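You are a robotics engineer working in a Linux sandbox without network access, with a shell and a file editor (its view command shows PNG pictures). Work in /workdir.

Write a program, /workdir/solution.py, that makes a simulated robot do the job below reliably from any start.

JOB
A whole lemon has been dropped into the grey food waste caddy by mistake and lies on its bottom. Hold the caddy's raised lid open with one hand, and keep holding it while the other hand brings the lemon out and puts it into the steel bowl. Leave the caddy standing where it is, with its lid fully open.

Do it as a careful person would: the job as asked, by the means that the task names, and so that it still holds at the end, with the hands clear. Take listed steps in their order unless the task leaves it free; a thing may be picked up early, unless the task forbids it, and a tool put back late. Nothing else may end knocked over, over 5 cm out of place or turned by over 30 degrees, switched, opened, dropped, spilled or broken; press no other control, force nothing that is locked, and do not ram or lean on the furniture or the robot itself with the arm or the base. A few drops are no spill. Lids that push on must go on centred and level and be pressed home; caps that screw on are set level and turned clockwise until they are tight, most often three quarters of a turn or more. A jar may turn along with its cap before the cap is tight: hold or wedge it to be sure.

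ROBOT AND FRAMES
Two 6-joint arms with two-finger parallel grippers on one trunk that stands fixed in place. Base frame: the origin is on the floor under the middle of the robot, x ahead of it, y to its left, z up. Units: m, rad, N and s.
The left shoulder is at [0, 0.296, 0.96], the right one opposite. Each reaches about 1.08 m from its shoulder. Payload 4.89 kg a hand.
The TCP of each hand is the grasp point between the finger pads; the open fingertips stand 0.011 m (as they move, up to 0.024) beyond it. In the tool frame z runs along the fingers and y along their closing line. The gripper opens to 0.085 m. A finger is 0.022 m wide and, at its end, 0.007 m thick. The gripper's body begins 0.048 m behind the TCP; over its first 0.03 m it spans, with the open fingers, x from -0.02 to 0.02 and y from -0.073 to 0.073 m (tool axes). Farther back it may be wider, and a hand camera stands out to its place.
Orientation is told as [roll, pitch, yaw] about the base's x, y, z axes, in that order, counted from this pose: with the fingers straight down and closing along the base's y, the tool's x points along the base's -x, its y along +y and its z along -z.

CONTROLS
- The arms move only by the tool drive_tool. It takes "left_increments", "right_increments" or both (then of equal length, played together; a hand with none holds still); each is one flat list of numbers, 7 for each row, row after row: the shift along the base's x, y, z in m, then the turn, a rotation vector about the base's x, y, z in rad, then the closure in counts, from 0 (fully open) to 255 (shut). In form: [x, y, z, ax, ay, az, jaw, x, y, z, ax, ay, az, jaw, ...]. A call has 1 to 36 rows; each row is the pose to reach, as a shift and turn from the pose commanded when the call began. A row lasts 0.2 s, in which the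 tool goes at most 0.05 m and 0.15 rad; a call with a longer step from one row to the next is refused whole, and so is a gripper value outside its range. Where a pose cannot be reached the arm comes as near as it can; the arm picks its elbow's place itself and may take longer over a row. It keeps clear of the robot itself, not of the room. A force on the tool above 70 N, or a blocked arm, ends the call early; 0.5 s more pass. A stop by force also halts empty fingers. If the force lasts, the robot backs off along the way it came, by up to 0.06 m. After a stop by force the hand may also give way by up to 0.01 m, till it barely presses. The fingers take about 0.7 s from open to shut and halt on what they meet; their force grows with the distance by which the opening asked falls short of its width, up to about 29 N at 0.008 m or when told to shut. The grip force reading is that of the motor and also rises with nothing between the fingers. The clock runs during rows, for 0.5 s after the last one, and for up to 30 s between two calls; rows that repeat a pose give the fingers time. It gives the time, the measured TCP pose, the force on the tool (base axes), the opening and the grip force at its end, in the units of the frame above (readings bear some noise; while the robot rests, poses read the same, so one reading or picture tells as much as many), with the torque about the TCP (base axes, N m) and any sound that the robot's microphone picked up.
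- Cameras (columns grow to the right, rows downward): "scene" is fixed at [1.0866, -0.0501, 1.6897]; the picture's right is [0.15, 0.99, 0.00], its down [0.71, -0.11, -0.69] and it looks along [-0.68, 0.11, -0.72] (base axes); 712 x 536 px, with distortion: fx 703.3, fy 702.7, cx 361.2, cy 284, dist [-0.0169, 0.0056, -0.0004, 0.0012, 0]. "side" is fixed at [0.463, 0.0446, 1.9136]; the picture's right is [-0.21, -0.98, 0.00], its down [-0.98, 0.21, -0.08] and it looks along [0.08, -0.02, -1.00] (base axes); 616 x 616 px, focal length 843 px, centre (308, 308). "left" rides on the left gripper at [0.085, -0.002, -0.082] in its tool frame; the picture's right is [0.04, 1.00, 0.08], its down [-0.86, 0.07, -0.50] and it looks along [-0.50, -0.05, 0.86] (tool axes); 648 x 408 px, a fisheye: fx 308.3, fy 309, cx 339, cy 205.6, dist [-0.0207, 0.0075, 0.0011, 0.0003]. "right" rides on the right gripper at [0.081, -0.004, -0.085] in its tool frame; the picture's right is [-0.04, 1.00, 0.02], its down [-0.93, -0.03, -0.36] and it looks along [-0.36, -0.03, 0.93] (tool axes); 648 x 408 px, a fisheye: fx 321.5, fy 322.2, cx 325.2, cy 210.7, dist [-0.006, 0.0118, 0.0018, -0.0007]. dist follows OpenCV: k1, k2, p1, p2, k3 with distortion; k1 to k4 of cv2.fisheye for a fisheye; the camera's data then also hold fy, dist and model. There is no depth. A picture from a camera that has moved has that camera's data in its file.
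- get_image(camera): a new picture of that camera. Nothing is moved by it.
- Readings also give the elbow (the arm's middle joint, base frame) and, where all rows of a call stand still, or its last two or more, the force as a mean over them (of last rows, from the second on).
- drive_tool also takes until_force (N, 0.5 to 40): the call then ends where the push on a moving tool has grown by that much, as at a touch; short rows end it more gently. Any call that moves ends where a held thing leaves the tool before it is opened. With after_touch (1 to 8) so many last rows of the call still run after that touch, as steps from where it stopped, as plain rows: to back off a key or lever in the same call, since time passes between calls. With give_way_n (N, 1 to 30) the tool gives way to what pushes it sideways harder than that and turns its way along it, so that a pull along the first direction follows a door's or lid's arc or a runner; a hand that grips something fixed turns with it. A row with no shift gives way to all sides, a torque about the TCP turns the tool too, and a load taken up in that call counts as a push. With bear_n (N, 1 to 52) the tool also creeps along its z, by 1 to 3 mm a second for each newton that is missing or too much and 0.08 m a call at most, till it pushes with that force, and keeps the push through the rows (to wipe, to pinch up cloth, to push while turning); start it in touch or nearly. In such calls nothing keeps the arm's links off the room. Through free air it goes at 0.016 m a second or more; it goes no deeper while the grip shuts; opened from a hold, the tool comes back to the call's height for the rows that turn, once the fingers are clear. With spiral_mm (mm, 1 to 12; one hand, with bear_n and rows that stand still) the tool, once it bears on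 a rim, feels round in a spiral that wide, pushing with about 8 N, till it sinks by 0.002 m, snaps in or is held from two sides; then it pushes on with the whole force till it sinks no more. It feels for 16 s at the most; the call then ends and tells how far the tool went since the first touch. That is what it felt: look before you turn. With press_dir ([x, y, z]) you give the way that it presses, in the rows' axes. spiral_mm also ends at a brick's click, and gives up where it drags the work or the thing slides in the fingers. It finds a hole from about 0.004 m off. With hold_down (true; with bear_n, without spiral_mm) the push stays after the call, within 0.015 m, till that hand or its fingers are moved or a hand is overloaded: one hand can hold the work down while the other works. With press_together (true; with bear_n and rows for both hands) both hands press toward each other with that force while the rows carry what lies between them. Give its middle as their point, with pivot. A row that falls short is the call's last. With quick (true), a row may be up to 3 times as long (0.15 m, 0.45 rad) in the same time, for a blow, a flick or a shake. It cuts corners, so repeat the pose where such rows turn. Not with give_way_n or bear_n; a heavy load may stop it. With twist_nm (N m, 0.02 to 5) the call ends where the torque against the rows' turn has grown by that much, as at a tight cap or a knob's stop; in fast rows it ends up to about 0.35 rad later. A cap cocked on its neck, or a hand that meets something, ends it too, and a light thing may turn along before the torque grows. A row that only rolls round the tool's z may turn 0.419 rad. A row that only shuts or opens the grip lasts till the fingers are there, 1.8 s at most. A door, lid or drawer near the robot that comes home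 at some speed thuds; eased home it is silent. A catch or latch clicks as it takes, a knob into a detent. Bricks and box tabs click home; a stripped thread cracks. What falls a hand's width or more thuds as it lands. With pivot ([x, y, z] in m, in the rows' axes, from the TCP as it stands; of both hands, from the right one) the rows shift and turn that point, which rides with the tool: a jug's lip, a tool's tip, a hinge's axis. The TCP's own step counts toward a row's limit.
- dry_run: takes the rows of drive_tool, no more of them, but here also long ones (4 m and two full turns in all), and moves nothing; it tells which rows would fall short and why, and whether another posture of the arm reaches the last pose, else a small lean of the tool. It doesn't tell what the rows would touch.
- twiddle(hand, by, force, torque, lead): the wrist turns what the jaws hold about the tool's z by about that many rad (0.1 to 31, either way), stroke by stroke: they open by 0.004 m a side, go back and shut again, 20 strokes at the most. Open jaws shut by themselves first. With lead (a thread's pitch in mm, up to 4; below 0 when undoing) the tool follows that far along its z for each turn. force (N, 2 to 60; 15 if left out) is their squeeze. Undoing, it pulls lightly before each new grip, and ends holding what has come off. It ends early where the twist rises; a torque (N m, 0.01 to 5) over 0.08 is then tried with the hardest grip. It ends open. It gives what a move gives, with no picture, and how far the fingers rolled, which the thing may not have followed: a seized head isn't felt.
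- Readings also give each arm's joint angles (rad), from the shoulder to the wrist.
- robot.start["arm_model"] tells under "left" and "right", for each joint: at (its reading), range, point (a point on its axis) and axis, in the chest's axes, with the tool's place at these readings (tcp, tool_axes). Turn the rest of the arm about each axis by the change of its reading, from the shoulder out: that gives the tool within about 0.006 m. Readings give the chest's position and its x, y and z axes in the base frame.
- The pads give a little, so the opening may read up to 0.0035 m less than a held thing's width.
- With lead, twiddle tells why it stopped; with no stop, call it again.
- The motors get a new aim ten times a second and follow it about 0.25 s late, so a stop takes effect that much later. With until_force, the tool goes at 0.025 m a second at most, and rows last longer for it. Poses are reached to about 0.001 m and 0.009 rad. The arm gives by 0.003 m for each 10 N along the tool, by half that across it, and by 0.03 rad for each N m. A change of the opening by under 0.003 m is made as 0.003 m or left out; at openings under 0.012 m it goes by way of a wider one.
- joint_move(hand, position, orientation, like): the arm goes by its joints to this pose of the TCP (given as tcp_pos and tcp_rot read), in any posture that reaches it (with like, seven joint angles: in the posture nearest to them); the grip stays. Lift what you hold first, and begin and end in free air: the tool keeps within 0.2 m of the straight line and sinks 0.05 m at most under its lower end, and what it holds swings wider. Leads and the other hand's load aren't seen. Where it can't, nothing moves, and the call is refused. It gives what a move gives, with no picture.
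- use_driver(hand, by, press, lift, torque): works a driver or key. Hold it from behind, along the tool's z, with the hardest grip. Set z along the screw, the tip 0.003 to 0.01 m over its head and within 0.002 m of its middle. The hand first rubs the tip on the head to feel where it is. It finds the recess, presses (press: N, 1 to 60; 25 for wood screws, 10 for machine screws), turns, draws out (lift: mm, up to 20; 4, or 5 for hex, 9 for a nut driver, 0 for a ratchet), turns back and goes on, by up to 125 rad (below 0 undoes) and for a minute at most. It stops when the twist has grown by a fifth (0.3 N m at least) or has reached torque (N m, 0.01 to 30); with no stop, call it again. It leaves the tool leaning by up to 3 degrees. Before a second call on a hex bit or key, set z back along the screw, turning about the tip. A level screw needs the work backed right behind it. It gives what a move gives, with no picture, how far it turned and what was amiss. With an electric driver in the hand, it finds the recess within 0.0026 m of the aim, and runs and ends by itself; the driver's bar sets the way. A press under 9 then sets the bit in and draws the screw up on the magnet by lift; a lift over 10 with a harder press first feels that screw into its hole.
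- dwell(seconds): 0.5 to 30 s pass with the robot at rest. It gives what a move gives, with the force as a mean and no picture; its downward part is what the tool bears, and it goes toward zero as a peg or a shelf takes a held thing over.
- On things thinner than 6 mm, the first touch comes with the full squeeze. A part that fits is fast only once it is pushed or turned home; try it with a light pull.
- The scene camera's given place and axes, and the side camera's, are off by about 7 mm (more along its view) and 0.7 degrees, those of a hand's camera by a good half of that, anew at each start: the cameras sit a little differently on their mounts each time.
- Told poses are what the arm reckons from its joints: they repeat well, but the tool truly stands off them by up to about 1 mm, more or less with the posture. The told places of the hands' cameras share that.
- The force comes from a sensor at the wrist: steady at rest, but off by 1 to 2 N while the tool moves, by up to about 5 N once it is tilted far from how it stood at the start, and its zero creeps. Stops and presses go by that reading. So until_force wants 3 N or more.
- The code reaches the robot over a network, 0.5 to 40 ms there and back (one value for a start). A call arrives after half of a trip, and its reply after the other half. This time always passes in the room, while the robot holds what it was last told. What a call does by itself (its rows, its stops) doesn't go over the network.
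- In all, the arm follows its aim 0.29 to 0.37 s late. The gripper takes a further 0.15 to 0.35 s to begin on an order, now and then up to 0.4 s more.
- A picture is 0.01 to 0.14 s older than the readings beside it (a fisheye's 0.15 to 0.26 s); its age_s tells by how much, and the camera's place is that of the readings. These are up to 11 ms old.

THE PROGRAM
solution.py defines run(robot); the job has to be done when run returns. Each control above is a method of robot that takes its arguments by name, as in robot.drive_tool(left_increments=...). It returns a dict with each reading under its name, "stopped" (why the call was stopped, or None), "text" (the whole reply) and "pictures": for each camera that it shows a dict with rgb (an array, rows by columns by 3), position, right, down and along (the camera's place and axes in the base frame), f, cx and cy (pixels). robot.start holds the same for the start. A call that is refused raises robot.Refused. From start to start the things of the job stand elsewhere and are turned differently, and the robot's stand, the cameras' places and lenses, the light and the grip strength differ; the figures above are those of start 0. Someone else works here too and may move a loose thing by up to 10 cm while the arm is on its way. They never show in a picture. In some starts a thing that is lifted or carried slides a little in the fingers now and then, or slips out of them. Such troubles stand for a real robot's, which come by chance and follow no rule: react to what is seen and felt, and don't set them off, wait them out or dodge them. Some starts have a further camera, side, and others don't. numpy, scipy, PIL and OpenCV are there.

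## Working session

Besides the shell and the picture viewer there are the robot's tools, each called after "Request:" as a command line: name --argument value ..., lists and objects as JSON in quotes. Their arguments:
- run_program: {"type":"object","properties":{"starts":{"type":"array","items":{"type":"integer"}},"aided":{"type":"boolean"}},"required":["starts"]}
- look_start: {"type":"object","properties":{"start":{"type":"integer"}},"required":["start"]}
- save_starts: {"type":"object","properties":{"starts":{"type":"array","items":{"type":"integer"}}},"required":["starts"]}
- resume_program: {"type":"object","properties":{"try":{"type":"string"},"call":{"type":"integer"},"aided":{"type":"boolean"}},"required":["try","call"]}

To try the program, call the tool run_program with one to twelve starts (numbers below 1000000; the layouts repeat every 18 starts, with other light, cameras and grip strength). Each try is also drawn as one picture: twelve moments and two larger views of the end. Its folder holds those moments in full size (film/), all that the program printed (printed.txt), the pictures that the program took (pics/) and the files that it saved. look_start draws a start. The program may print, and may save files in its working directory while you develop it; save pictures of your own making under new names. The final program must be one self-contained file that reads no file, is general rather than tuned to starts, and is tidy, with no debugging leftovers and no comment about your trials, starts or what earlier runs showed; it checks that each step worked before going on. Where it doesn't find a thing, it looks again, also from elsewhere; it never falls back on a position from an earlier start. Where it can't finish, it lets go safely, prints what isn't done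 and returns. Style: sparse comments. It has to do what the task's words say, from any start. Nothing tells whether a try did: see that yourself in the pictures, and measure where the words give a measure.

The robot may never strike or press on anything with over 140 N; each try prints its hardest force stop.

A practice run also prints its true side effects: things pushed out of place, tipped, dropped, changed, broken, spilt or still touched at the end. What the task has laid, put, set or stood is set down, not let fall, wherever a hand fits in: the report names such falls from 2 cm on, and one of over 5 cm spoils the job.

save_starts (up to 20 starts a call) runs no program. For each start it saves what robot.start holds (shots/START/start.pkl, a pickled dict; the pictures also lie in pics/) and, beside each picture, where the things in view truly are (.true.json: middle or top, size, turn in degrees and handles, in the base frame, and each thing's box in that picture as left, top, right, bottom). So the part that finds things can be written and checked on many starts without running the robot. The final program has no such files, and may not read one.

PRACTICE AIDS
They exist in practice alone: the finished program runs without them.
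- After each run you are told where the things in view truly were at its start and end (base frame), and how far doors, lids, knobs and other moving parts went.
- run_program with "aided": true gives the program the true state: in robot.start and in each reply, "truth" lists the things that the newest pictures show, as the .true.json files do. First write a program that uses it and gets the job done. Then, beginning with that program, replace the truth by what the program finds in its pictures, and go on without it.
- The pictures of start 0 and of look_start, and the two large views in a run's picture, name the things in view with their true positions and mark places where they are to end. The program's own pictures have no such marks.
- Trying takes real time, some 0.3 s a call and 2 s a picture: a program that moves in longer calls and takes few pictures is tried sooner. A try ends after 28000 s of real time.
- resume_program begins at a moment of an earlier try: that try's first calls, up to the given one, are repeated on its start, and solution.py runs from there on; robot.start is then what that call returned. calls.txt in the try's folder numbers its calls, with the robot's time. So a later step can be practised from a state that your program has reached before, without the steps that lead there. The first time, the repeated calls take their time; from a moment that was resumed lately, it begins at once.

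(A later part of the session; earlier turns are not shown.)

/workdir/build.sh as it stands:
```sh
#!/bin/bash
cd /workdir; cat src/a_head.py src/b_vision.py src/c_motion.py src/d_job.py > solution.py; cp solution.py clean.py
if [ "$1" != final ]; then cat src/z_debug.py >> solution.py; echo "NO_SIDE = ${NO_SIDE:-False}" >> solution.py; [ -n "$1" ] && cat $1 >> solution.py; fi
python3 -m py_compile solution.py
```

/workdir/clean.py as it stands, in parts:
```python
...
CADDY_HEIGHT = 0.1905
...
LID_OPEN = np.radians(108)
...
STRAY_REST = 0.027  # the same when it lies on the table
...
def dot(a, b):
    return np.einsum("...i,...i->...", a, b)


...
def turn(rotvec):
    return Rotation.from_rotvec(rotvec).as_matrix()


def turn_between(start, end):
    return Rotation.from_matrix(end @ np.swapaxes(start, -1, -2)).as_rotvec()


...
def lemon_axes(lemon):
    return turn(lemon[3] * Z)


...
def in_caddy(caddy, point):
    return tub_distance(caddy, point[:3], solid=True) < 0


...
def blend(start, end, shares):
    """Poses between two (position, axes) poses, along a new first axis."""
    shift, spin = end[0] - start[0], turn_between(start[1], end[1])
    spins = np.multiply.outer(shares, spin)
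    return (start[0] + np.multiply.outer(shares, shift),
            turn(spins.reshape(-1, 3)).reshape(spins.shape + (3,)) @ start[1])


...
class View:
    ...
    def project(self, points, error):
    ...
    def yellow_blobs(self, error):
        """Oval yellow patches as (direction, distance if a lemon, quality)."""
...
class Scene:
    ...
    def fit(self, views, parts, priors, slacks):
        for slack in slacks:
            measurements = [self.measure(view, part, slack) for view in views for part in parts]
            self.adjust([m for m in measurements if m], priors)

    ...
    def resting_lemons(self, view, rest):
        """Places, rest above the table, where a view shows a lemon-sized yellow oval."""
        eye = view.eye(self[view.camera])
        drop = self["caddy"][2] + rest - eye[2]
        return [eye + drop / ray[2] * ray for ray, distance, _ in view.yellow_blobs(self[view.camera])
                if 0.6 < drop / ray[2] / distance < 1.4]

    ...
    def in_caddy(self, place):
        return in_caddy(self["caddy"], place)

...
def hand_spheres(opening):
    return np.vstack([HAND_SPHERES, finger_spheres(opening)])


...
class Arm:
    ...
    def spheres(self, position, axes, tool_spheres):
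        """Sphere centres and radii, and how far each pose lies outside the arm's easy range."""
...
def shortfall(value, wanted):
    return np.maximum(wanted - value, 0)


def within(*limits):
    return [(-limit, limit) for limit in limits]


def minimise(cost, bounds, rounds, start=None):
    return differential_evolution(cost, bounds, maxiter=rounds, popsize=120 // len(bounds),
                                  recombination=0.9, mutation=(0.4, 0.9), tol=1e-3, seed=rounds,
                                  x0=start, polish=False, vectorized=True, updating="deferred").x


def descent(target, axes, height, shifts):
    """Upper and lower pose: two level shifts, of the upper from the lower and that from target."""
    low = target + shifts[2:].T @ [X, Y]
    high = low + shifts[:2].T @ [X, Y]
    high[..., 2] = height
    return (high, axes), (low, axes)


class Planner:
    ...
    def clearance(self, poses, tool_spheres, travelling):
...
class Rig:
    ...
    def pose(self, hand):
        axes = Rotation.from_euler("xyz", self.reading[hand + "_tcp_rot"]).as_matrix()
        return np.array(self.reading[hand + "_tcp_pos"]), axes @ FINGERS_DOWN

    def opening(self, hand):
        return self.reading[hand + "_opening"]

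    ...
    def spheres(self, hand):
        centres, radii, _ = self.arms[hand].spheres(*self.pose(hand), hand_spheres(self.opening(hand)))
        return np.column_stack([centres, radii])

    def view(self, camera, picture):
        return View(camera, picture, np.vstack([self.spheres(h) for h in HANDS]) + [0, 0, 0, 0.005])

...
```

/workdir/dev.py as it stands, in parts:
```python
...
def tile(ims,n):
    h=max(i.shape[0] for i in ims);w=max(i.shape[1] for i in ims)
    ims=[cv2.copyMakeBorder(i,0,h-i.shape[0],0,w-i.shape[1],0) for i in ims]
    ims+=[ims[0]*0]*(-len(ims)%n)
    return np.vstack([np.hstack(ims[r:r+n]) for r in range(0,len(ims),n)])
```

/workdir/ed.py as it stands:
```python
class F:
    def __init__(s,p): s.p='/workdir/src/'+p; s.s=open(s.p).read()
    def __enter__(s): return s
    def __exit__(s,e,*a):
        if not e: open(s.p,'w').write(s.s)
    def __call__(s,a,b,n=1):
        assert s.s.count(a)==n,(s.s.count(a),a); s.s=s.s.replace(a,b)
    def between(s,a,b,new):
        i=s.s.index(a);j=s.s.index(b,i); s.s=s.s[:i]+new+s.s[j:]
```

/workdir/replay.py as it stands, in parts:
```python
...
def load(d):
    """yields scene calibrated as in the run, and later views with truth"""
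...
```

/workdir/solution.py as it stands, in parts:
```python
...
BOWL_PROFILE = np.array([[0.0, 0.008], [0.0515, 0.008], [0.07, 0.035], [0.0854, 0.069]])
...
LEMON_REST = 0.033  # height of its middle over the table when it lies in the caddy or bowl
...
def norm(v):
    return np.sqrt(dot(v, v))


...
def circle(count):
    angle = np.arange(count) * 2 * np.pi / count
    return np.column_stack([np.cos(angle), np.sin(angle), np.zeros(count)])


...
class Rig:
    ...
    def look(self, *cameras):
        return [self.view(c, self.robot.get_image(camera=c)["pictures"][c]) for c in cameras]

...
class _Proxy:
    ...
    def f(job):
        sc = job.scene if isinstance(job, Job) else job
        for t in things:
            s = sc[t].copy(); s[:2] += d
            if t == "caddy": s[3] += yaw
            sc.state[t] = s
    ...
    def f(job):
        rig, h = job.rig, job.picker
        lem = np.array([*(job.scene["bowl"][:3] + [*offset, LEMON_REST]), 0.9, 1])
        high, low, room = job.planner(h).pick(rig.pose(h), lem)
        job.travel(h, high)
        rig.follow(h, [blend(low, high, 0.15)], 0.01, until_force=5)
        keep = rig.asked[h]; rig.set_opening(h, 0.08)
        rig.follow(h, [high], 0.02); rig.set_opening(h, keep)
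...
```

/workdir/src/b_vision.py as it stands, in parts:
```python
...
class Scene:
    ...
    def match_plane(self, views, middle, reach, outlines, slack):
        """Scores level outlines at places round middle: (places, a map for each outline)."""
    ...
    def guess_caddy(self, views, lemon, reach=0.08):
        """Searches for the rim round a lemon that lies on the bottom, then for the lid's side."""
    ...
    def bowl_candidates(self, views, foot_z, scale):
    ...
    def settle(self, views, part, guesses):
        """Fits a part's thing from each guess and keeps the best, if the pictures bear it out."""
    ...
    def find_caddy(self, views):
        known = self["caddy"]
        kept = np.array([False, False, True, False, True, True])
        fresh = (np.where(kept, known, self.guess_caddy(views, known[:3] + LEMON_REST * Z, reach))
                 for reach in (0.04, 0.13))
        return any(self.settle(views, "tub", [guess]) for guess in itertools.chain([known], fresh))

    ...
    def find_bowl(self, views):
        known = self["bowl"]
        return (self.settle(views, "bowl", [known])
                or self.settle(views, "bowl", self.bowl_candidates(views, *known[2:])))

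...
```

```bash
cd /workdir && python3 - <<'EOF'
from ed import F
with F('b_vision.py') as f:
    f('''    MOUNT_SPREAD =''','''    FEWEST_POINTS = {"tub": 65, "lid": 20, "bowl": 45, "lemon": 12}
    FARTHEST_MOVE = 0.13
    MOUNT_SPREAD =''')
    f('if len(scores) >= 12 else 0.0','if len(scores) >= self.FEWEST_POINTS[part] else 0.0')
    f.between('    def bowl_candidates','    def resting_lemons','''    def bowl_candidates(self, views, near, reach):
        radius, height = near[3] * BOWL_PROFILE[-1]
        places, (score,) = self.match_plane(views, near[:3] + height * Z, reach,
                                            [(radius * circle(96), circle(96))], 0.004)
        found = []
        for _ in range(4):
            place = places[np.unravel_index(score.argmax(), score.shape)]
            score[norm(places - place) < 0.05] = 0
            found.append(np.append(place[:2], near[2:]))
        return found

''')
    f('bowls = self.bowl_candidates(views, self["caddy"][2], 1.0)','bowls = self.bowl_candidates(views, np.array([0.6, 0, self["caddy"][2], 1]), 0.6)')
    f.between('    def find_caddy','    def find_lid','''    def find_caddy(self, views):
        """Checks the known place. That a thing has moved is believed only from several views."""
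        known = self["caddy"]
        kept = np.array([False, False, True, False, True, True])
        fresh = (np.where(kept, known, self.guess_caddy(views, known[:3] + LEMON_REST * Z, reach))
                 for reach in (0.04, self.FARTHEST_MOVE) if len(views) > 2)
        return any(self.settle(views, "tub", [guess]) for guess in itertools.chain([known], fresh))

''')
    f.between('    def find_bowl','    def settle_lemon','''    def find_bowl(self, views):
        known = self["bowl"]
        if self.settle(views, "bowl", [known]):
            return True
        return len(views) > 2 and self.settle(
            views, "bowl", self.bowl_candidates(views, known, self.FARTHEST_MOVE))

''')
with F('d_job.py') as f:
    f('scene.find_bowl(rig.look(self.holder, *rig.fixed_cameras))','scene.find_bowl(rig.look(*rig.cameras))')
EOF
./build.sh final; awk 'length>100{print FILENAME": "FNR": "length}' src/[a-d]*.py; python3 -m pyflakes solution.py 2>&1 | head
```

```text
src/b_vision.py: 118: 103
src/b_vision.py: 275: 103
src/b_vision.py: 300: 102
src/b_vision.py: 305: 103
src/b_vision.py: 318: 101
src/b_vision.py: 337: 101
src/b_vision.py: 404: 101
src/c_motion.py: 66: 101
src/c_motion.py: 162: 103
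src/c_motion.py: 190: 107
src/c_motion.py: 206: 101
src/c_motion.py: 210: 103
src/c_motion.py: 212: 102
src/c_motion.py: 213: 101
src/c_motion.py: 268: 103
src/c_motion.py: 280: 104
src/c_motion.py: 288: 130
python3.13: No module named pyflakes
```

```bash
cd /workdir && python3 - <<'EOF'
from ed import F
with F('b_vision.py') as f:
    f('''        normals *= np.sign(dot(normals, view.project(points + 1e-4 * across, error) - pixels))[:, None]
''','''        outward = view.project(points + 1e-4 * across, error) - pixels
        normals *= np.sign(dot(normals, outward))[:, None]
''')
    f('''            guesses.append((maps.max(), [*places[row, column, :2], foot[2], yaws[k], scale, LID_OPEN]))
''','''            x, y, _ = places[row, column]
            guesses.append((maps.max(), [x, y, foot[2], yaws[k], scale, LID_OPEN]))
''')
    f('''        eye = view.eye(self[view.camera])
        drop = self["caddy"][2] + rest - eye[2]
        return [eye + drop / ray[2] * ray for ray, distance, _ in view.yellow_blobs(self[view.camera])
''','''        error = self[view.camera]
        eye = view.eye(error)
        drop = self["caddy"][2] + rest - eye[2]
        return [eye + drop / ray[2] * ray for ray, distance, _ in view.yellow_blobs(error)
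''')
    f('''        places = self["bowl"][:3] + LEMON_REST * Z + np.vstack([r * circle(12) for r in (0.01, 0.025)])
''','''        middle = self["bowl"][:3] + LEMON_REST * Z
        places = middle + np.vstack([r * circle(12) for r in (0.01, 0.025)])
''')
    f('''            trial.fit(views, parts, {thing: (guess, np.array(self.DRIFT[thing]))}, (0.012, 0.004, 0))
''','''            prior = guess, np.array(self.DRIFT[thing])
            trial.fit(views, parts, {thing: prior}, (0.012, 0.004, 0))
''')
    f('''        self.lookalikes = [place for view in views for place in self.resting_lemons(view, STRAY_REST)
                           if not self.in_caddy(place)]
''','''        places = [place for view in views for place in self.resting_lemons(view, STRAY_REST)]
        self.lookalikes = [place for place in places if not self.in_caddy(place)]
''')
    f('''    return np.linalg.lstsq(sum(across), sum(a @ s[1] for a, s in zip(across, sights)), rcond=None)[0]
''','''    pulls = [a @ s[1] for a, s in zip(across, sights)]
    return np.linalg.lstsq(sum(across), sum(pulls), rcond=None)[0]
''')
    f('''            r2, skew = dot(flat, flat)[..., None], k[[3, 2]]
            gain = np.polyval([k[4], k[1], k[0], 1], r2) + 2 * (flat @ skew)[..., None]
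            flat = flat * gain + r2 * skew
''','''            r2, tangential = dot(flat, flat)[..., None], k[[3, 2]]
            gain = np.polyval([k[4], k[1], k[0], 1], r2) + 2 * (flat @ tangential)[..., None]
            flat = flat * gain + r2 * tangential
''')
with F('c_motion.py') as f:
    f('''        rods = [(shoulder, shoulder + elbow, 6, 0.07), (shoulder + elbow, forearm + elbow, 3, 0.075),
''','''        rods = [(shoulder, shoulder + elbow, 6, 0.07),
                (shoulder + elbow, forearm + elbow, 3, 0.075),
''')
    f('''        inside = in_caddy(self.caddy, lemon)
        height = self.table + 0.065 + (self.caddy[4] * CADDY_HEIGHT if inside else self.CLUTTER_HEIGHT)
''','''        wall = self.caddy[4] * CADDY_HEIGHT if in_caddy(self.caddy, lemon) else self.CLUTTER_HEIGHT
        height = self.table + wall + self.HEADROOM
''')
    f('self.table + self.CLUTTER_HEIGHT + 0.065','self.table + self.CLUTTER_HEIGHT + self.HEADROOM')
    f('''    ARMS_APART =''','''    HEADROOM = 0.065
    ARMS_APART =''')
    f('''            return [minimise(cost, [yaws, *limits], 50, [np.mean(yaws), *np.zeros(6)]) for yaws in sectors]
''','''            return [minimise(cost, [yaws, *limits], 50, [np.mean(yaws), *np.zeros(6)])
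                    for yaws in sectors]
''')
    f.between('''        hand = hand_spheres(opening)
        across''','    def place(','''        hand, middle = hand_spheres(opening), lemon[:3]
        across, length = turn(self.caddy[3] * Z) @ Y, lemon_axes(lemon)[:, 0]

        def poses(v):
            spin = turn(v[:3].T)
            return descent(middle + spin @ (start[0] - middle), spin @ start[1], height, v[3:])

        def cost(v):
            high, low = poses(v)
            legs = [blend(low, end, np.linspace(0, 0.8, 6)) for end in (start, high)]
            room = np.concatenate([self.clearance(leg, hand, False) for leg in legs])
            crosswise = np.arcsin(np.abs(turn(v[:3].T) @ length @ across).clip(0, 1))
            off_centre = norm(middle[:2] + v[5:].T - self.caddy[:2])
            return (20 * shortfall(room.min(axis=0), 0.003)
                    + 3 * shortfall(room, 0.008).mean(axis=0)
                    + off_centre + 0.05 * np.abs(crosswise - 0.7)
                    + 0.02 * norm(v[:2].T) + 0.01 * v[2] ** 2 + 0.1 * norm(v[3:5].T))

        return poses(minimise(cost, within(0.3, 0.3, 1.0, 0.06, 0.06, 0.07, 0.07), 80, np.zeros(7)))

''')
    f('''        centres, radii, _ = self.arms[hand].spheres(*self.pose(hand), hand_spheres(self.opening(hand)))
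''','''        tool_spheres = hand_spheres(self.opening(hand))
        centres, radii, _ = self.arms[hand].spheres(*self.pose(hand), tool_spheres)
''')
    f('''        rows = np.column_stack([steps, np.full(len(steps), closure)])
        self.reading = self.robot.drive_tool(**{hand + "_increments": rows.ravel().tolist()}, **options)
''','''        rows = np.column_stack([steps, np.full(len(steps), closure)]).ravel().tolist()
        self.reading = self.robot.drive_tool(**{hand + "_increments": rows}, **options)
''')
    f('''        rows = []
        for start, end in zip(path, path[1:]):
            strides = max(norm(end[0] - start[0]) / stride, norm(turn_between(start[1], end[1])) / min(0.13, 0.04 + 2.3 * stride))
''','''        turn_stride = min(0.13, 0.04 + 2.3 * stride)
        rows = []
        for start, end in zip(path, path[1:]):
            strides = max(norm(end[0] - start[0]) / stride,
                          norm(turn_between(start[1], end[1])) / turn_stride)
''')
EOF
./build.sh; awk 'length>100{print FILENAME": "FNR": "length}' src/[a-d]*.py
python3 - <<'EOF'
import ast,re,collections
s=open('/workdir/clean.py').read(); t=ast.parse(s)
names=set()
for n in ast.walk(t):
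    if isinstance(n,(ast.FunctionDef,ast.ClassDef)): names.add(n.name)
    if isinstance(n,ast.Name) and isinstance(n.ctx,ast.Store): names.add(n.id)
    if isinstance(n,ast.Attribute) and isinstance(n.ctx,ast.Store): names.add(n.attr)
    if isinstance(n,ast.arg): names.add(n.arg)
print([n for n in names if len(re.findall(r'\b'+n+r'\b',s))<2])
EOF
```

```text
['__getitem__', 'find_lid']
```

Request:
run_program --starts '[100,101,102,103,104,105,106,107,108,109,110,111]'

```text
start 100: the program ran to its end; ended at 194 s after 90 calls; force stops 0; side effects: none; picture: runs/027_start100/film.png
truly, at the start (base frame, m): food waste caddy lid middle [0.616, -0.133, 1.101], turned to 108.0 degrees (shut 0.0, open 108.0); lemon middle [0.604, -0.257, 0.866], turned -96.0 degrees; steel scraps bowl middle [0.592, 0.238, 0.869], turned 141.0 degrees; food waste caddy handle middle [0.612, -0.168, 0.98], turned to -94.0 degrees (shut -94.0, open 94.0)
truly, at the end (base frame, m): food waste caddy lid middle [0.616, -0.131, 1.101], turned to 108.0 degrees (shut 0.0, open 108.0); lemon middle [0.59, 0.241, 0.866], turned -39.0 degrees; steel scraps bowl middle [0.592, 0.238, 0.869], turned 141.0 degrees; food waste caddy handle middle [0.612, -0.166, 0.98], turned to -94.0 degrees (shut -94.0, open 94.0)
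truly, parts that move: food waste caddy lid turns from 0 (shut) to 108 (open) degrees: 108 at the start, 107.9 to 108 on the way, 108 at the end; food waste caddy handle turns from -94 (shut) to 94 (open) degrees: -94 at the start, -94 to -94 on the way, -94 at the end
Looking again: the lemon needs a squarer grip

start 101: the program ran to its end; ended at 138 s after 72 calls; force stops 0; side effects: none; picture: runs/027_start101/film.png
truly, at the start (base frame, m): food waste caddy lid middle [0.628, -0.019, 1.113], turned to 108.0 degrees (shut 0.0, open 108.0); lemon middle [0.633, -0.15, 0.863], turned -88.0 degrees; steel scraps bowl middle [0.568, 0.227, 0.867], turned 30.0 degrees; food waste caddy handle middle [0.629, -0.055, 0.986], turned to -94.0 degrees (shut -94.0, open 94.0)
truly, at the end (base frame, m): food waste caddy lid middle [0.627, -0.017, 1.113], turned to 108.0 degrees (shut 0.0, open 108.0); lemon middle [0.576, 0.216, 0.864], turned -52.0 degrees; steel scraps bowl middle [0.568, 0.226, 0.867], turned 30.0 degrees; food waste caddy handle middle [0.629, -0.054, 0.986], turned to -94.0 degrees (shut -94.0, open 94.0)
truly, parts that move: food waste caddy lid turns from 0 (shut) to 108 (open) degrees: 108 at the start, 107.7 to 108 on the way, 108 at the end; food waste caddy handle turns from -94 (shut) to 94 (open) degrees: -94 at the start, -94 to -94 on the way, -94 at the end

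start 102: the program ran to its end; ended at 142 s after 72 calls; force stops 0; side effects: none; picture: runs/027_start102/film.png
truly, at the start (base frame, m): food waste caddy lid middle [0.616, -0.127, 1.134], turned to 108.0 degrees (shut 0.0, open 108.0); lemon middle [0.603, -0.259, 0.882], turned -95.0 degrees; steel scraps bowl middle [0.574, 0.144, 0.885], turned 58.0 degrees; food waste caddy handle middle [0.612, -0.164, 1.006], turned to -94.0 degrees (shut -94.0, open 94.0)
truly, at the end (base frame, m): food waste caddy lid middle [0.616, -0.124, 1.134], turned to 108.0 degrees (shut 0.0, open 108.0); lemon middle [0.573, 0.122, 0.882], turned -59.0 degrees; steel scraps bowl middle [0.574, 0.144, 0.885], turned 58.0 degrees; food waste caddy handle middle [0.613, -0.162, 1.006], turned to -94.0 degrees (shut -94.0, open 94.0)
truly, parts that move: food waste caddy lid turns from 0 (shut) to 108 (open) degrees: 108 at the start, 107.4 to 108 on the way, 108 at the end; food waste caddy handle turns from -94 (shut) to 94 (open) degrees: -94 at the start, -94 to -94 on the way, -94 at the end

start 103: the program ran to its end; ended at 150 s after 76 calls; force stops 0; side effects: none; picture: runs/027_start103/film.png
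truly, at the start (base frame, m): food waste caddy lid middle [0.591, -0.08, 1.129], turned to 108.0 degrees (shut 0.0, open 108.0); lemon middle [0.587, -0.219, 0.863], turned -91.0 degrees; steel scraps bowl middle [0.593, 0.271, 0.867], turned 64.0 degrees; food waste caddy handle middle [0.59, -0.119, 0.995], turned to -94.0 degrees (shut -94.0, open 94.0); food waste caddy middle [0.587, -0.219, 0.931], turned -1.0 degrees
truly, at the end (base frame, m): food waste caddy lid middle [0.591, -0.079, 1.129], turned to 108.0 degrees (shut 0.0, open 108.0); lemon middle [0.593, 0.259, 0.863], turned -66.0 degrees; steel scraps bowl middle [0.593, 0.271, 0.867], turned 64.0 degrees; food waste caddy handle middle [0.59, -0.118, 0.995], turned to -94.0 degrees (shut -94.0, open 94.0); food waste caddy middle [0.587, -0.218, 0.931], turned -2.0 degrees
truly, parts that move: food waste caddy lid turns from 0 (shut) to 108 (open) degrees: 108 at the start, 107.5 to 108 on the way, 108 at the end; food waste caddy handle turns from -94 (shut) to 94 (open) degrees: -94 at the start, -94 to -94 on the way, -94 at the end
Looking again: the lemon has moved

start 104: the program ran to its end; ended at 147 s after 73 calls; force stops 0; side effects: none; picture: runs/027_start104/film.png
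truly, at the start (base frame, m): food waste caddy lid middle [0.586, -0.043, 1.129], turned to 108.0 degrees (shut 0.0, open 108.0); lemon middle [0.578, -0.179, 0.87], turned -94.0 degrees; steel scraps bowl middle [0.551, 0.314, 0.874], turned -48.0 degrees; food waste caddy handle middle [0.584, -0.081, 0.998], turned to -94.0 degrees (shut -94.0, open 94.0); food waste caddy middle [0.578, -0.179, 0.936], turned -4.0 degrees
truly, at the end (base frame, m): food waste caddy lid middle [0.586, -0.042, 1.129], turned to 108.0 degrees (shut 0.0, open 108.0); lemon middle [0.571, 0.305, 0.87], turned -79.0 degrees; steel scraps bowl middle [0.551, 0.314, 0.874], turned -48.0 degrees; food waste caddy handle middle [0.584, -0.08, 0.998], turned to -94.0 degrees (shut -94.0, open 94.0); food waste caddy middle [0.579, -0.177, 0.936], turned -3.0 degrees
truly, parts that move: food waste caddy lid turns from 0 (shut) to 108 (open) degrees: 108 at the start, 107.7 to 108 on the way, 108 at the end; food waste caddy handle turns from -94 (shut) to 94 (open) degrees: -94 at the start, -94 to -94 on the way, -94 at the end

start 105: the program ran to its end; ended at 144 s after 73 calls; force stops 0; side effects: none; picture: runs/027_start105/film.png
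truly, at the start (base frame, m): food waste caddy lid middle [0.618, -0.043, 1.107], turned to 108.0 degrees (shut 0.0, open 108.0); lemon middle [0.622, -0.169, 0.869], turned -88.0 degrees; steel scraps bowl middle [0.535, 0.267, 0.872], turned -90.0 degrees; food waste caddy handle middle [0.619, -0.078, 0.985], turned to -94.0 degrees (shut -94.0, open 94.0); food waste caddy middle [0.622, -0.169, 0.928], turned 2.0 degrees
truly, at the end (base frame, m): food waste caddy lid middle [0.618, -0.041, 1.107], turned to 108.0 degrees (shut 0.0, open 108.0); lemon middle [0.537, 0.268, 0.869], turned -60.0 degrees; steel scraps bowl middle [0.535, 0.267, 0.872], turned -90.0 degrees; food waste caddy handle middle [0.62, -0.076, 0.985], turned to -94.0 degrees (shut -94.0, open 94.0); food waste caddy middle [0.623, -0.167, 0.928], turned 2.0 degrees
truly, parts that move: food waste caddy lid turns from 0 (shut) to 108 (open) degrees: 108 at the start, 107.8 to 108 on the way, 108 at the end; food waste caddy handle turns from -94 (shut) to 94 (open) degrees: -94 at the start, -94 to -94 on the way, -94 at the end

start 106: the program ran to its end; ended at 139 s after 71 calls; force stops 0; side effects: none; picture: runs/027_start106/film.png
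truly, at the start (base frame, m): food waste caddy lid middle [0.62, -0.04, 1.119], turned to 108.0 degrees (shut 0.0, open 108.0); lemon middle [0.619, -0.167, 0.88], turned -91.0 degrees; steel scraps bowl middle [0.58, 0.144, 0.884], turned -23.0 degrees; food waste caddy handle middle [0.62, -0.076, 0.997], turned to -94.0 degrees (shut -94.0, open 94.0)
truly, at the end (base frame, m): food waste caddy lid middle [0.621, -0.039, 1.119], turned to 108.0 degrees (shut 0.0, open 108.0); lemon middle [0.594, 0.154, 0.88], turned -19.0 degrees; steel scraps bowl middle [0.58, 0.144, 0.884], turned -23.0 degrees; food waste caddy handle middle [0.621, -0.075, 0.997], turned to -94.0 degrees (shut -94.0, open 94.0)
truly, parts that move: food waste caddy lid turns from 0 (shut) to 108 (open) degrees: 108 at the start, 107.2 to 108 on the way, 108 at the end; food waste caddy handle turns from -94 (shut) to 94 (open) degrees: -94 at the start, -94 to -94 on the way, -94 at the end

start 107: the program ran to its end; ended at 142 s after 73 calls; force stops 0; side effects: none; picture: runs/027_start107/film.png
truly, at the start (base frame, m): food waste caddy lid middle [0.634, -0.114, 1.111], turned to 108.0 degrees (shut 0.0, open 108.0); lemon middle [0.62, -0.241, 0.87], turned -96.0 degrees; steel scraps bowl middle [0.602, 0.16, 0.873], turned -117.0 degrees; food waste caddy handle middle [0.63, -0.149, 0.988], turned to -94.0 degrees (shut -94.0, open 94.0)
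truly, at the end (base frame, m): food waste caddy lid middle [0.634, -0.111, 1.111], turned to 108.0 degrees (shut 0.0, open 108.0); lemon middle [0.602, 0.14, 0.87], turned -62.0 degrees; steel scraps bowl middle [0.602, 0.16, 0.873], turned -117.0 degrees; food waste caddy handle middle [0.631, -0.147, 0.988], turned to -94.0 degrees (shut -94.0, open 94.0)
truly, parts that move: food waste caddy lid turns from 0 (shut) to 108 (open) degrees: 108 at the start, 107.6 to 108 on the way, 108 at the end; food waste caddy handle turns from -94 (shut) to 94 (open) degrees: -94 at the start, -94 to -94 on the way, -94 at the end

start 108: the program ran to its end; ended at 200 s after 91 calls; force stops 0; side effects: none; picture: runs/027_start108/film.png
truly, at the start (base frame, m): food waste caddy lid middle [0.645, -0.046, 1.098], turned to 108.0 degrees (shut 0.0, open 108.0); lemon middle [0.64, -0.167, 0.871], turned -92.0 degrees; steel scraps bowl middle [0.616, 0.217, 0.875], turned 7.0 degrees; food waste caddy handle middle [0.644, -0.08, 0.982], turned to -94.0 degrees (shut -94.0, open 94.0)
truly, at the end (base frame, m): food waste caddy lid middle [0.645, -0.044, 1.098], turned to 108.0 degrees (shut 0.0, open 108.0); lemon middle [0.64, 0.212, 0.872], turned 166.0 degrees; steel scraps bowl middle [0.617, 0.217, 0.875], turned 7.0 degrees; food waste caddy handle middle [0.643, -0.078, 0.982], turned to -94.0 degrees (shut -94.0, open 94.0)
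truly, parts that move: food waste caddy lid turns from 0 (shut) to 108 (open) degrees: 108 at the start, 107.7 to 108 on the way, 108 at the end; food waste caddy handle turns from -94 (shut) to 94 (open) degrees: -94 at the start, -94 to -94 on the way, -94 at the end
Looking again: the lemon needs a squarer grip

start 109: the program ran to its end; ended at 163 s after 79 calls; force stops 0; side effects: none; picture: runs/027_start109/film.png
truly, at the start (base frame, m): food waste caddy lid middle [0.593, -0.053, 1.118], turned to 108.0 degrees (shut 0.0, open 108.0); lemon middle [0.595, -0.179, 0.881], turned -89.0 degrees; steel scraps bowl middle [0.522, 0.255, 0.885], turned 95.0 degrees; food waste caddy handle middle [0.594, -0.088, 0.997], turned to -94.0 degrees (shut -94.0, open 94.0); food waste caddy middle [0.595, -0.179, 0.94], turned 1.0 degrees
truly, at the end (base frame, m): food waste caddy lid middle [0.593, -0.052, 1.118], turned to 108.0 degrees (shut 0.0, open 108.0); lemon middle [0.528, 0.252, 0.882], turned -62.0 degrees; steel scraps bowl middle [0.522, 0.255, 0.885], turned 95.0 degrees; food waste caddy handle middle [0.593, -0.088, 0.997], turned to -94.0 degrees (shut -94.0, open 94.0); food waste caddy middle [0.594, -0.178, 0.94], turned 1.0 degrees
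truly, parts that move: food waste caddy lid turns from 0 (shut) to 108 (open) degrees: 108 at the start, 107.4 to 108 on the way, 108 at the end; food waste caddy handle turns from -94 (shut) to 94 (open) degrees: -94 at the start, -94 to -94 on the way, -94 at the end
Looking again: the lemon has moved

start 110: the program ran to its end; ended at 162 s after 90 calls; force stops 0; side effects: none; picture: runs/027_start110/film.png
truly, at the start (base frame, m): food waste caddy lid middle [0.678, -0.018, 1.142], turned to 108.0 degrees (shut 0.0, open 108.0); lemon middle [0.674, -0.158, 0.875], turned -92.0 degrees; steel scraps bowl middle [0.627, 0.228, 0.878], turned 107.0 degrees; food waste caddy handle middle [0.677, -0.058, 1.007], turned to -94.0 degrees (shut -94.0, open 94.0)
truly, at the end (base frame, m): food waste caddy lid middle [0.678, -0.016, 1.142], turned to 108.0 degrees (shut 0.0, open 108.0); lemon middle [0.632, 0.209, 0.875], turned -68.0 degrees; steel scraps bowl middle [0.627, 0.228, 0.878], turned 107.0 degrees; food waste caddy handle middle [0.677, -0.055, 1.007], turned to -94.0 degrees (shut -94.0, open 94.0)
truly, parts that move: food waste caddy lid turns from 0 (shut) to 108 (open) degrees: 108 at the start, 107.6 to 108 on the way, 108 at the end; food waste caddy handle turns from -94 (shut) to 94 (open) degrees: -94 at the start, -94 to -94 on the way, -94 at the end

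start 111: the program ran to its end; ended at 141 s after 72 calls; force stops 0; side effects: none; picture: runs/027_start111/film.png
truly, at the start (base frame, m): food waste caddy lid middle [0.678, 0.02, 1.146], turned to 108.0 degrees (shut 0.0, open 108.0); lemon middle [0.692, -0.119, 0.878], turned -84.0 degrees; steel scraps bowl middle [0.578, 0.21, 0.882], turned 101.0 degrees; food waste caddy handle middle [0.682, -0.019, 1.011], turned to -94.0 degrees (shut -94.0, open 94.0)
truly, at the end (base frame, m): food waste caddy lid middle [0.678, 0.022, 1.146], turned to 108.0 degrees (shut 0.0, open 108.0); lemon middle [0.603, 0.207, 0.878], turned -65.0 degrees; steel scraps bowl middle [0.578, 0.21, 0.882], turned 101.0 degrees; food waste caddy handle middle [0.682, -0.018, 1.011], turned to -94.0 degrees (shut -94.0, open 94.0)
truly, parts that move: food waste caddy lid turns from 0 (shut) to 108 (open) degrees: 108 at the start, 107.6 to 108 on the way, 108 at the end; food waste caddy handle turns from -94 (shut) to 94 (open) degrees: -94 at the start, -94 to -94 on the way, -94 at the end
```

```bash
cd /workdir && cat > audit.py <<'EOF'
import sys,glob,pickle,numpy as np
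for a in sys.argv[1:]:
  for d in sorted(glob.glob(f'/workdir/runs/{a}_start*')):
    L=pickle.load(open(d+'/log.pkl','rb')); D=[(i,n,k,r) for i,(n,k,r) in enumerate(L) if n in('drive_tool','dwell')]
    held=[x for x in D if x[3]['right_gripper_force']>5]
    t0,t1=held[0][0],held[-1][0]
    span=[x[3] for x in D if t0-8<=x[0]<=t1+4]
    g=[x[3]['right_gripper_force'] for x in held]
    last=held[-1][3]
    F=max(max(np.linalg.norm(x[3][h+'_wrist_force']) for h in('left','right')) for x in D)
    zs=[x[3]['right_tcp_pos'][2] for x in held]
    print(d.split('/')[-1],f"lid grip min {min(r['left_gripper_force'] for r in span):.0f} lemon grip max {max(g):.0f} last {g[-1]:.0f} maxF {F:.1f} release dz {1000*(zs[-1]-zs[0]):.0f} mm", 'touch' if 'changed by' in (last['stopped'] or '') else 'NO TOUCH: '+str(last['stopped']))
    for i,n,k,r in D:
        snd=[l for l in r['text'].split('\n') if 'sound' in l or 'heard' in l or 'thud' in l]
        if snd or (r['stopped'] and i!=t1): print('    ',i,r['time_s'],r['right_tcp_pos'],r['right_gripper_force'],(r['stopped'] or '')[:80],snd)
EOF
python3 audit.py 027
```

```text
027_start100 lid grip min 18 lemon grip max 17 last 15 maxF 3.9 release dz 7 mm touch
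027_start101 lid grip min 24 lemon grip max 14 last 12 maxF 3.5 release dz 2 mm touch
027_start102 lid grip min 18 lemon grip max 13 last 13 maxF 2.3 release dz 5 mm touch
027_start103 lid grip min 30 lemon grip max 13 last 13 maxF 3.0 release dz 3 mm touch
027_start104 lid grip min 17 lemon grip max 22 last 21 maxF 3.5 release dz 4 mm touch
027_start105 lid grip min 21 lemon grip max 19 last 17 maxF 3.0 release dz 2 mm touch
027_start106 lid grip min 25 lemon grip max 14 last 11 maxF 2.6 release dz 6 mm touch
027_start107 lid grip min 19 lemon grip max 17 last 16 maxF 3.8 release dz 6 mm touch
027_start108 lid grip min 22 lemon grip max 20 last 19 maxF 3.4 release dz 5 mm touch
027_start109 lid grip min 41 lemon grip max 20 last 18 maxF 3.6 release dz 3 mm touch
     45 97.1 [0.587, -0.189, 0.8816] 0.1 stopped in row 3 (right hand): the held thing left the tool; the commanded pose  []
027_start110 lid grip min 18 lemon grip max 15 last 14 maxF 2.8 release dz 5 mm touch
027_start111 lid grip min 16 lemon grip max 15 last 14 maxF 2.9 release dz 5 mm touch
```

View /workdir/runs/027_start110/film.png

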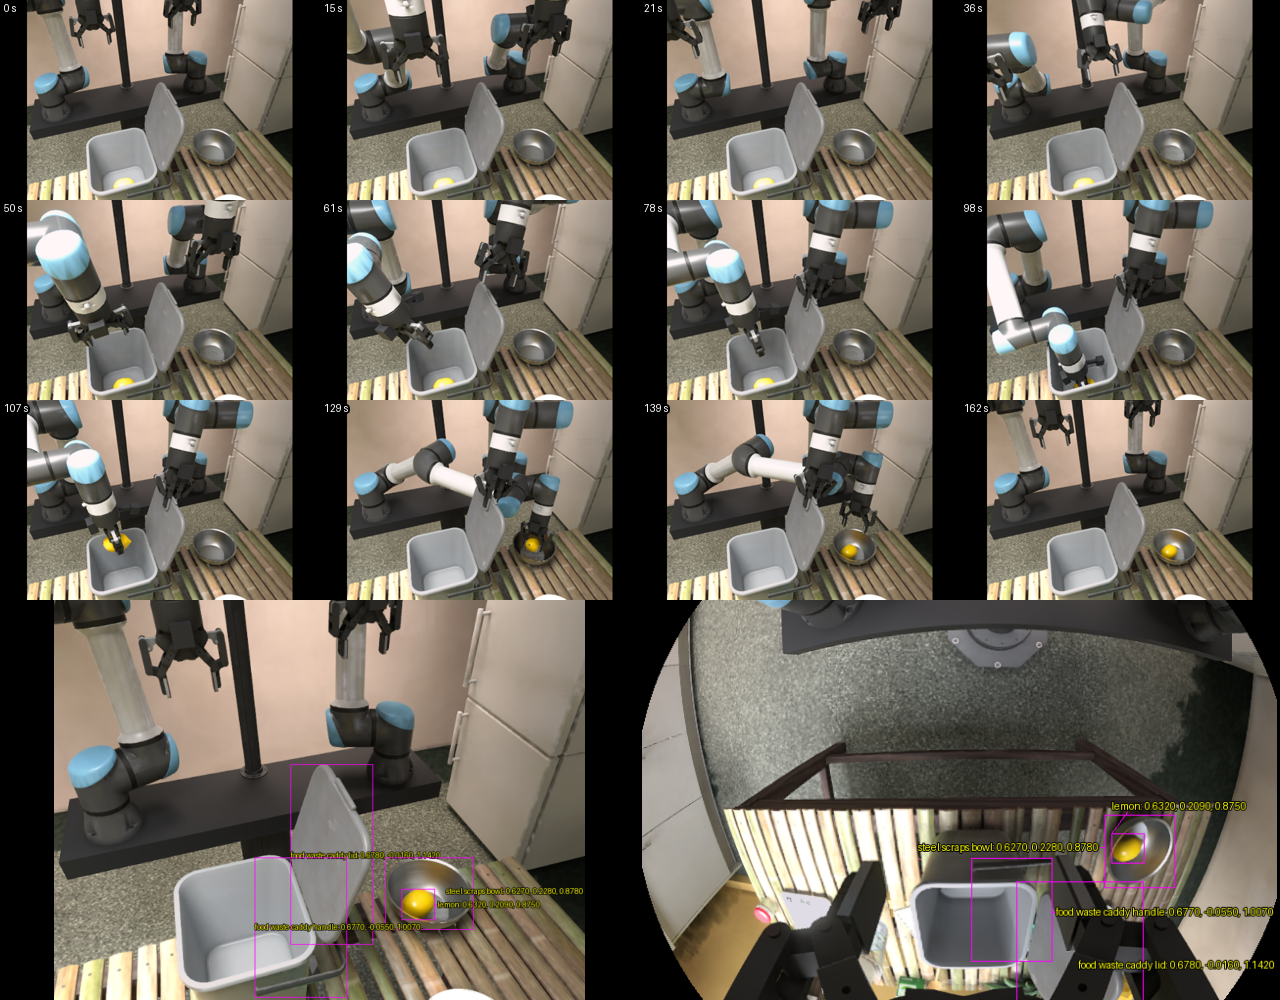

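```bash
cd /workdir && head -30 runs/027_start110/log.txt | cut -c1-200; python3 - <<'EOF'
from dev import *
L=pickle.load(open('runs/027_start110/log.pkl','rb'))
ims=[p['rgb'][...,::-1] for p in L[0][2]['pictures'].values()]
for n,k,r in L[:26]:
    if n=='get_image': ims.append(r['pictures'][k['camera']]['rgb'][...,::-1])
print(len(ims))
cv2.imwrite('/tmp/a110.png',cv2.resize(tile([np.ascontiguousarray(i) for i in ims[:12]],3),None,fx=.75,fy=.75))
EOF
```

```text
1 3.0 left 11 [0.5804, 0.2, 1.3396] jaw 0.0 0.0853 0.0 F [-0.3, -0.2, 0.5] [0.1, 0.1, 0.1] 
2 6.1 right 12 [0.5799, -0.1994, 1.34] jaw 0.0 0.0853 0.1 F [-0.4, 0.1, -0.1] [-0.3, 0.4, 0.0] 
  calibrate 0.3s -> None lemon [0.6587, -0.0902, 1.2976, 0.0, 1.0] caddy [0.6565, -0.0743, 1.2662, 0.0183, 0.8685, 1.9589]
  calibrate 0.0s -> None lemon [1.2077, 0.3695, 0.9272, 0.0, 1.0] caddy [1.2047, 0.3725, 0.8942, -0.8378, 0.93, 1.885]
5 13.3 left 7 [0.6545, 0.1698, 1.339] jaw 0.0 0.0853 0.0 F [-0.1, -0.4, 0.1] [0.0, 0.3, 0.1] 
6 15.3 right 7 [0.6558, -0.1699, 1.3385] jaw 0.0 0.0853 0.1 F [-0.6, 0.4, 0.6] [0.1, 0.2, 0.2] 
11 18.3 left 11 [0.5, 0.3202, 1.3403] jaw 0.0 0.0853 0.1 F [-0.3, 0.5, 1.0] [0.1, 0.3, -0.2] 
12 21.2 right 11 [0.4997, -0.3196, 1.3397] jaw 0.0 0.0853 0.2 F [0.2, 0.1, 0.3] [0.3, 0.4, -0.3] 
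  calibrate 0.3s -> None lemon [0.6567, -0.0985, 1.2544, 0.0, 1.0] caddy [0.6285, -0.1306, 1.2255, 1.5489, 0.8873, 1.8089]
17 26.2 left 11 [0.701, 0.3385, 1.3384] jaw 0.0 0.0853 0.1 F [-0.5, 0.3, 0.1] [-0.2, 0.0, -0.2] 
18 29.0 right 11 [0.702, -0.3387, 1.3384] jaw 0.0 0.0853 0.0 F [0.2, -0.2, -0.2] [-0.2, 0.0, -0.3] 
  calibrate 0.3s -> None lemon [0.6697, -0.1612, 0.8485, 0.0, 1.0] caddy [0.6728, -0.1627, 0.83, -0.0307, 1.0742, 1.8856]
  settle 0.3s -> True bowl [0.6265, 0.2272, 0.8292, 1.0088] left:0.79 right:0.00 scene:0.71 side:0.93
  settle 0.0s -> True lemon [0.673, -0.1669, 0.8631, 1.6747, 1.0] right:0.94
  route 0.0s -> (([0.5296, -0.0327, 1.2396] R[0, -34, 0])) 
23 35.7 left 17 [0.5296, -0.0327, 1.2397] jaw 0.0 0.0853 0.1 F [0.9, -0.6, 0.0] [-0.3, 0.3, 0.0] 
  route 0.0s -> (([0.6653, 0.1373, 1.3047] R[0, 0, 0])) 
25 38.4 left 10 [0.6655, 0.1375, 1.3042] jaw 0.0 0.0853 0.0 F [-0.3, 0.2, 0.5] [-0.2, 0.0, 0.0] 
  route 0.0s -> (([0.6819, -0.2008, 1.1911] R[9, -18, 62])) 
26 42.1 right 15 [0.6814, -0.2009, 1.1911] jaw 0.0 0.0853 0.1 F [-0.8, 0.5, 0.6] [0.3, 0.1, -0.8] 
  settle 0.1s -> True lemon [0.6783, -0.1621, 0.8631, 1.583, 1.0] right:0.95
  calibrate 0.7s -> None lemon [0.6723, -0.1638, 0.8752, 1.5777, 0.9986] caddy [0.6721, -0.1593, 0.8408, -0.0298, 1.0613, 1.8856] bowl [0.6256, 0.2261, 0.8389, 0.9997]
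  route 0.0s -> (([0.6131, -0.1751, 1.1922] R[6, -29, -2])) 
28 46.6 right 15 [0.6133, -0.1751, 1.1924] jaw 0.0 0.0853 0.0 F [-0.7, 0.1, 0.6] [0.7, 0.7, 0.6] 
  calibrate 0.9s -> None lemon [0.6735, -0.1626, 0.8751, 1.6023, 1.0013] caddy [0.6733, -0.1582, 0.8406, -0.0281, 1.0652, 1.8834] bowl [0.6263, 0.2281, 0.8403, 1.0007]
  route 0.0s -> (([0.7246, -0.1816, 1.1945] R[9, 11, 1])) 
30 50.2 right 10 [0.7241, -0.182, 1.1938] jaw 0.0 0.0853 0.0 F [-1.0, -0.1, 0.5] [-0.7, 0.0, -0.7] 
  settle 0.1s -> True lemon [0.673, -0.1621, 0.8736, 1.5671, 1.0013] right:0.95
  calibrate 0.9s -> None lemon [0.6736, -0.1625, 0.8753, 1.595, 1.0022] caddy [0.6735, -0.1581, 0.8407, -0.0276, 1.0656, 1.8836] bowl [0.6264, 0.2282, 0.8404, 1.001]
  route 0.0s -> (([0.6749, -0.2095, 1.1966] R[1, 11, -86])) 
19
```

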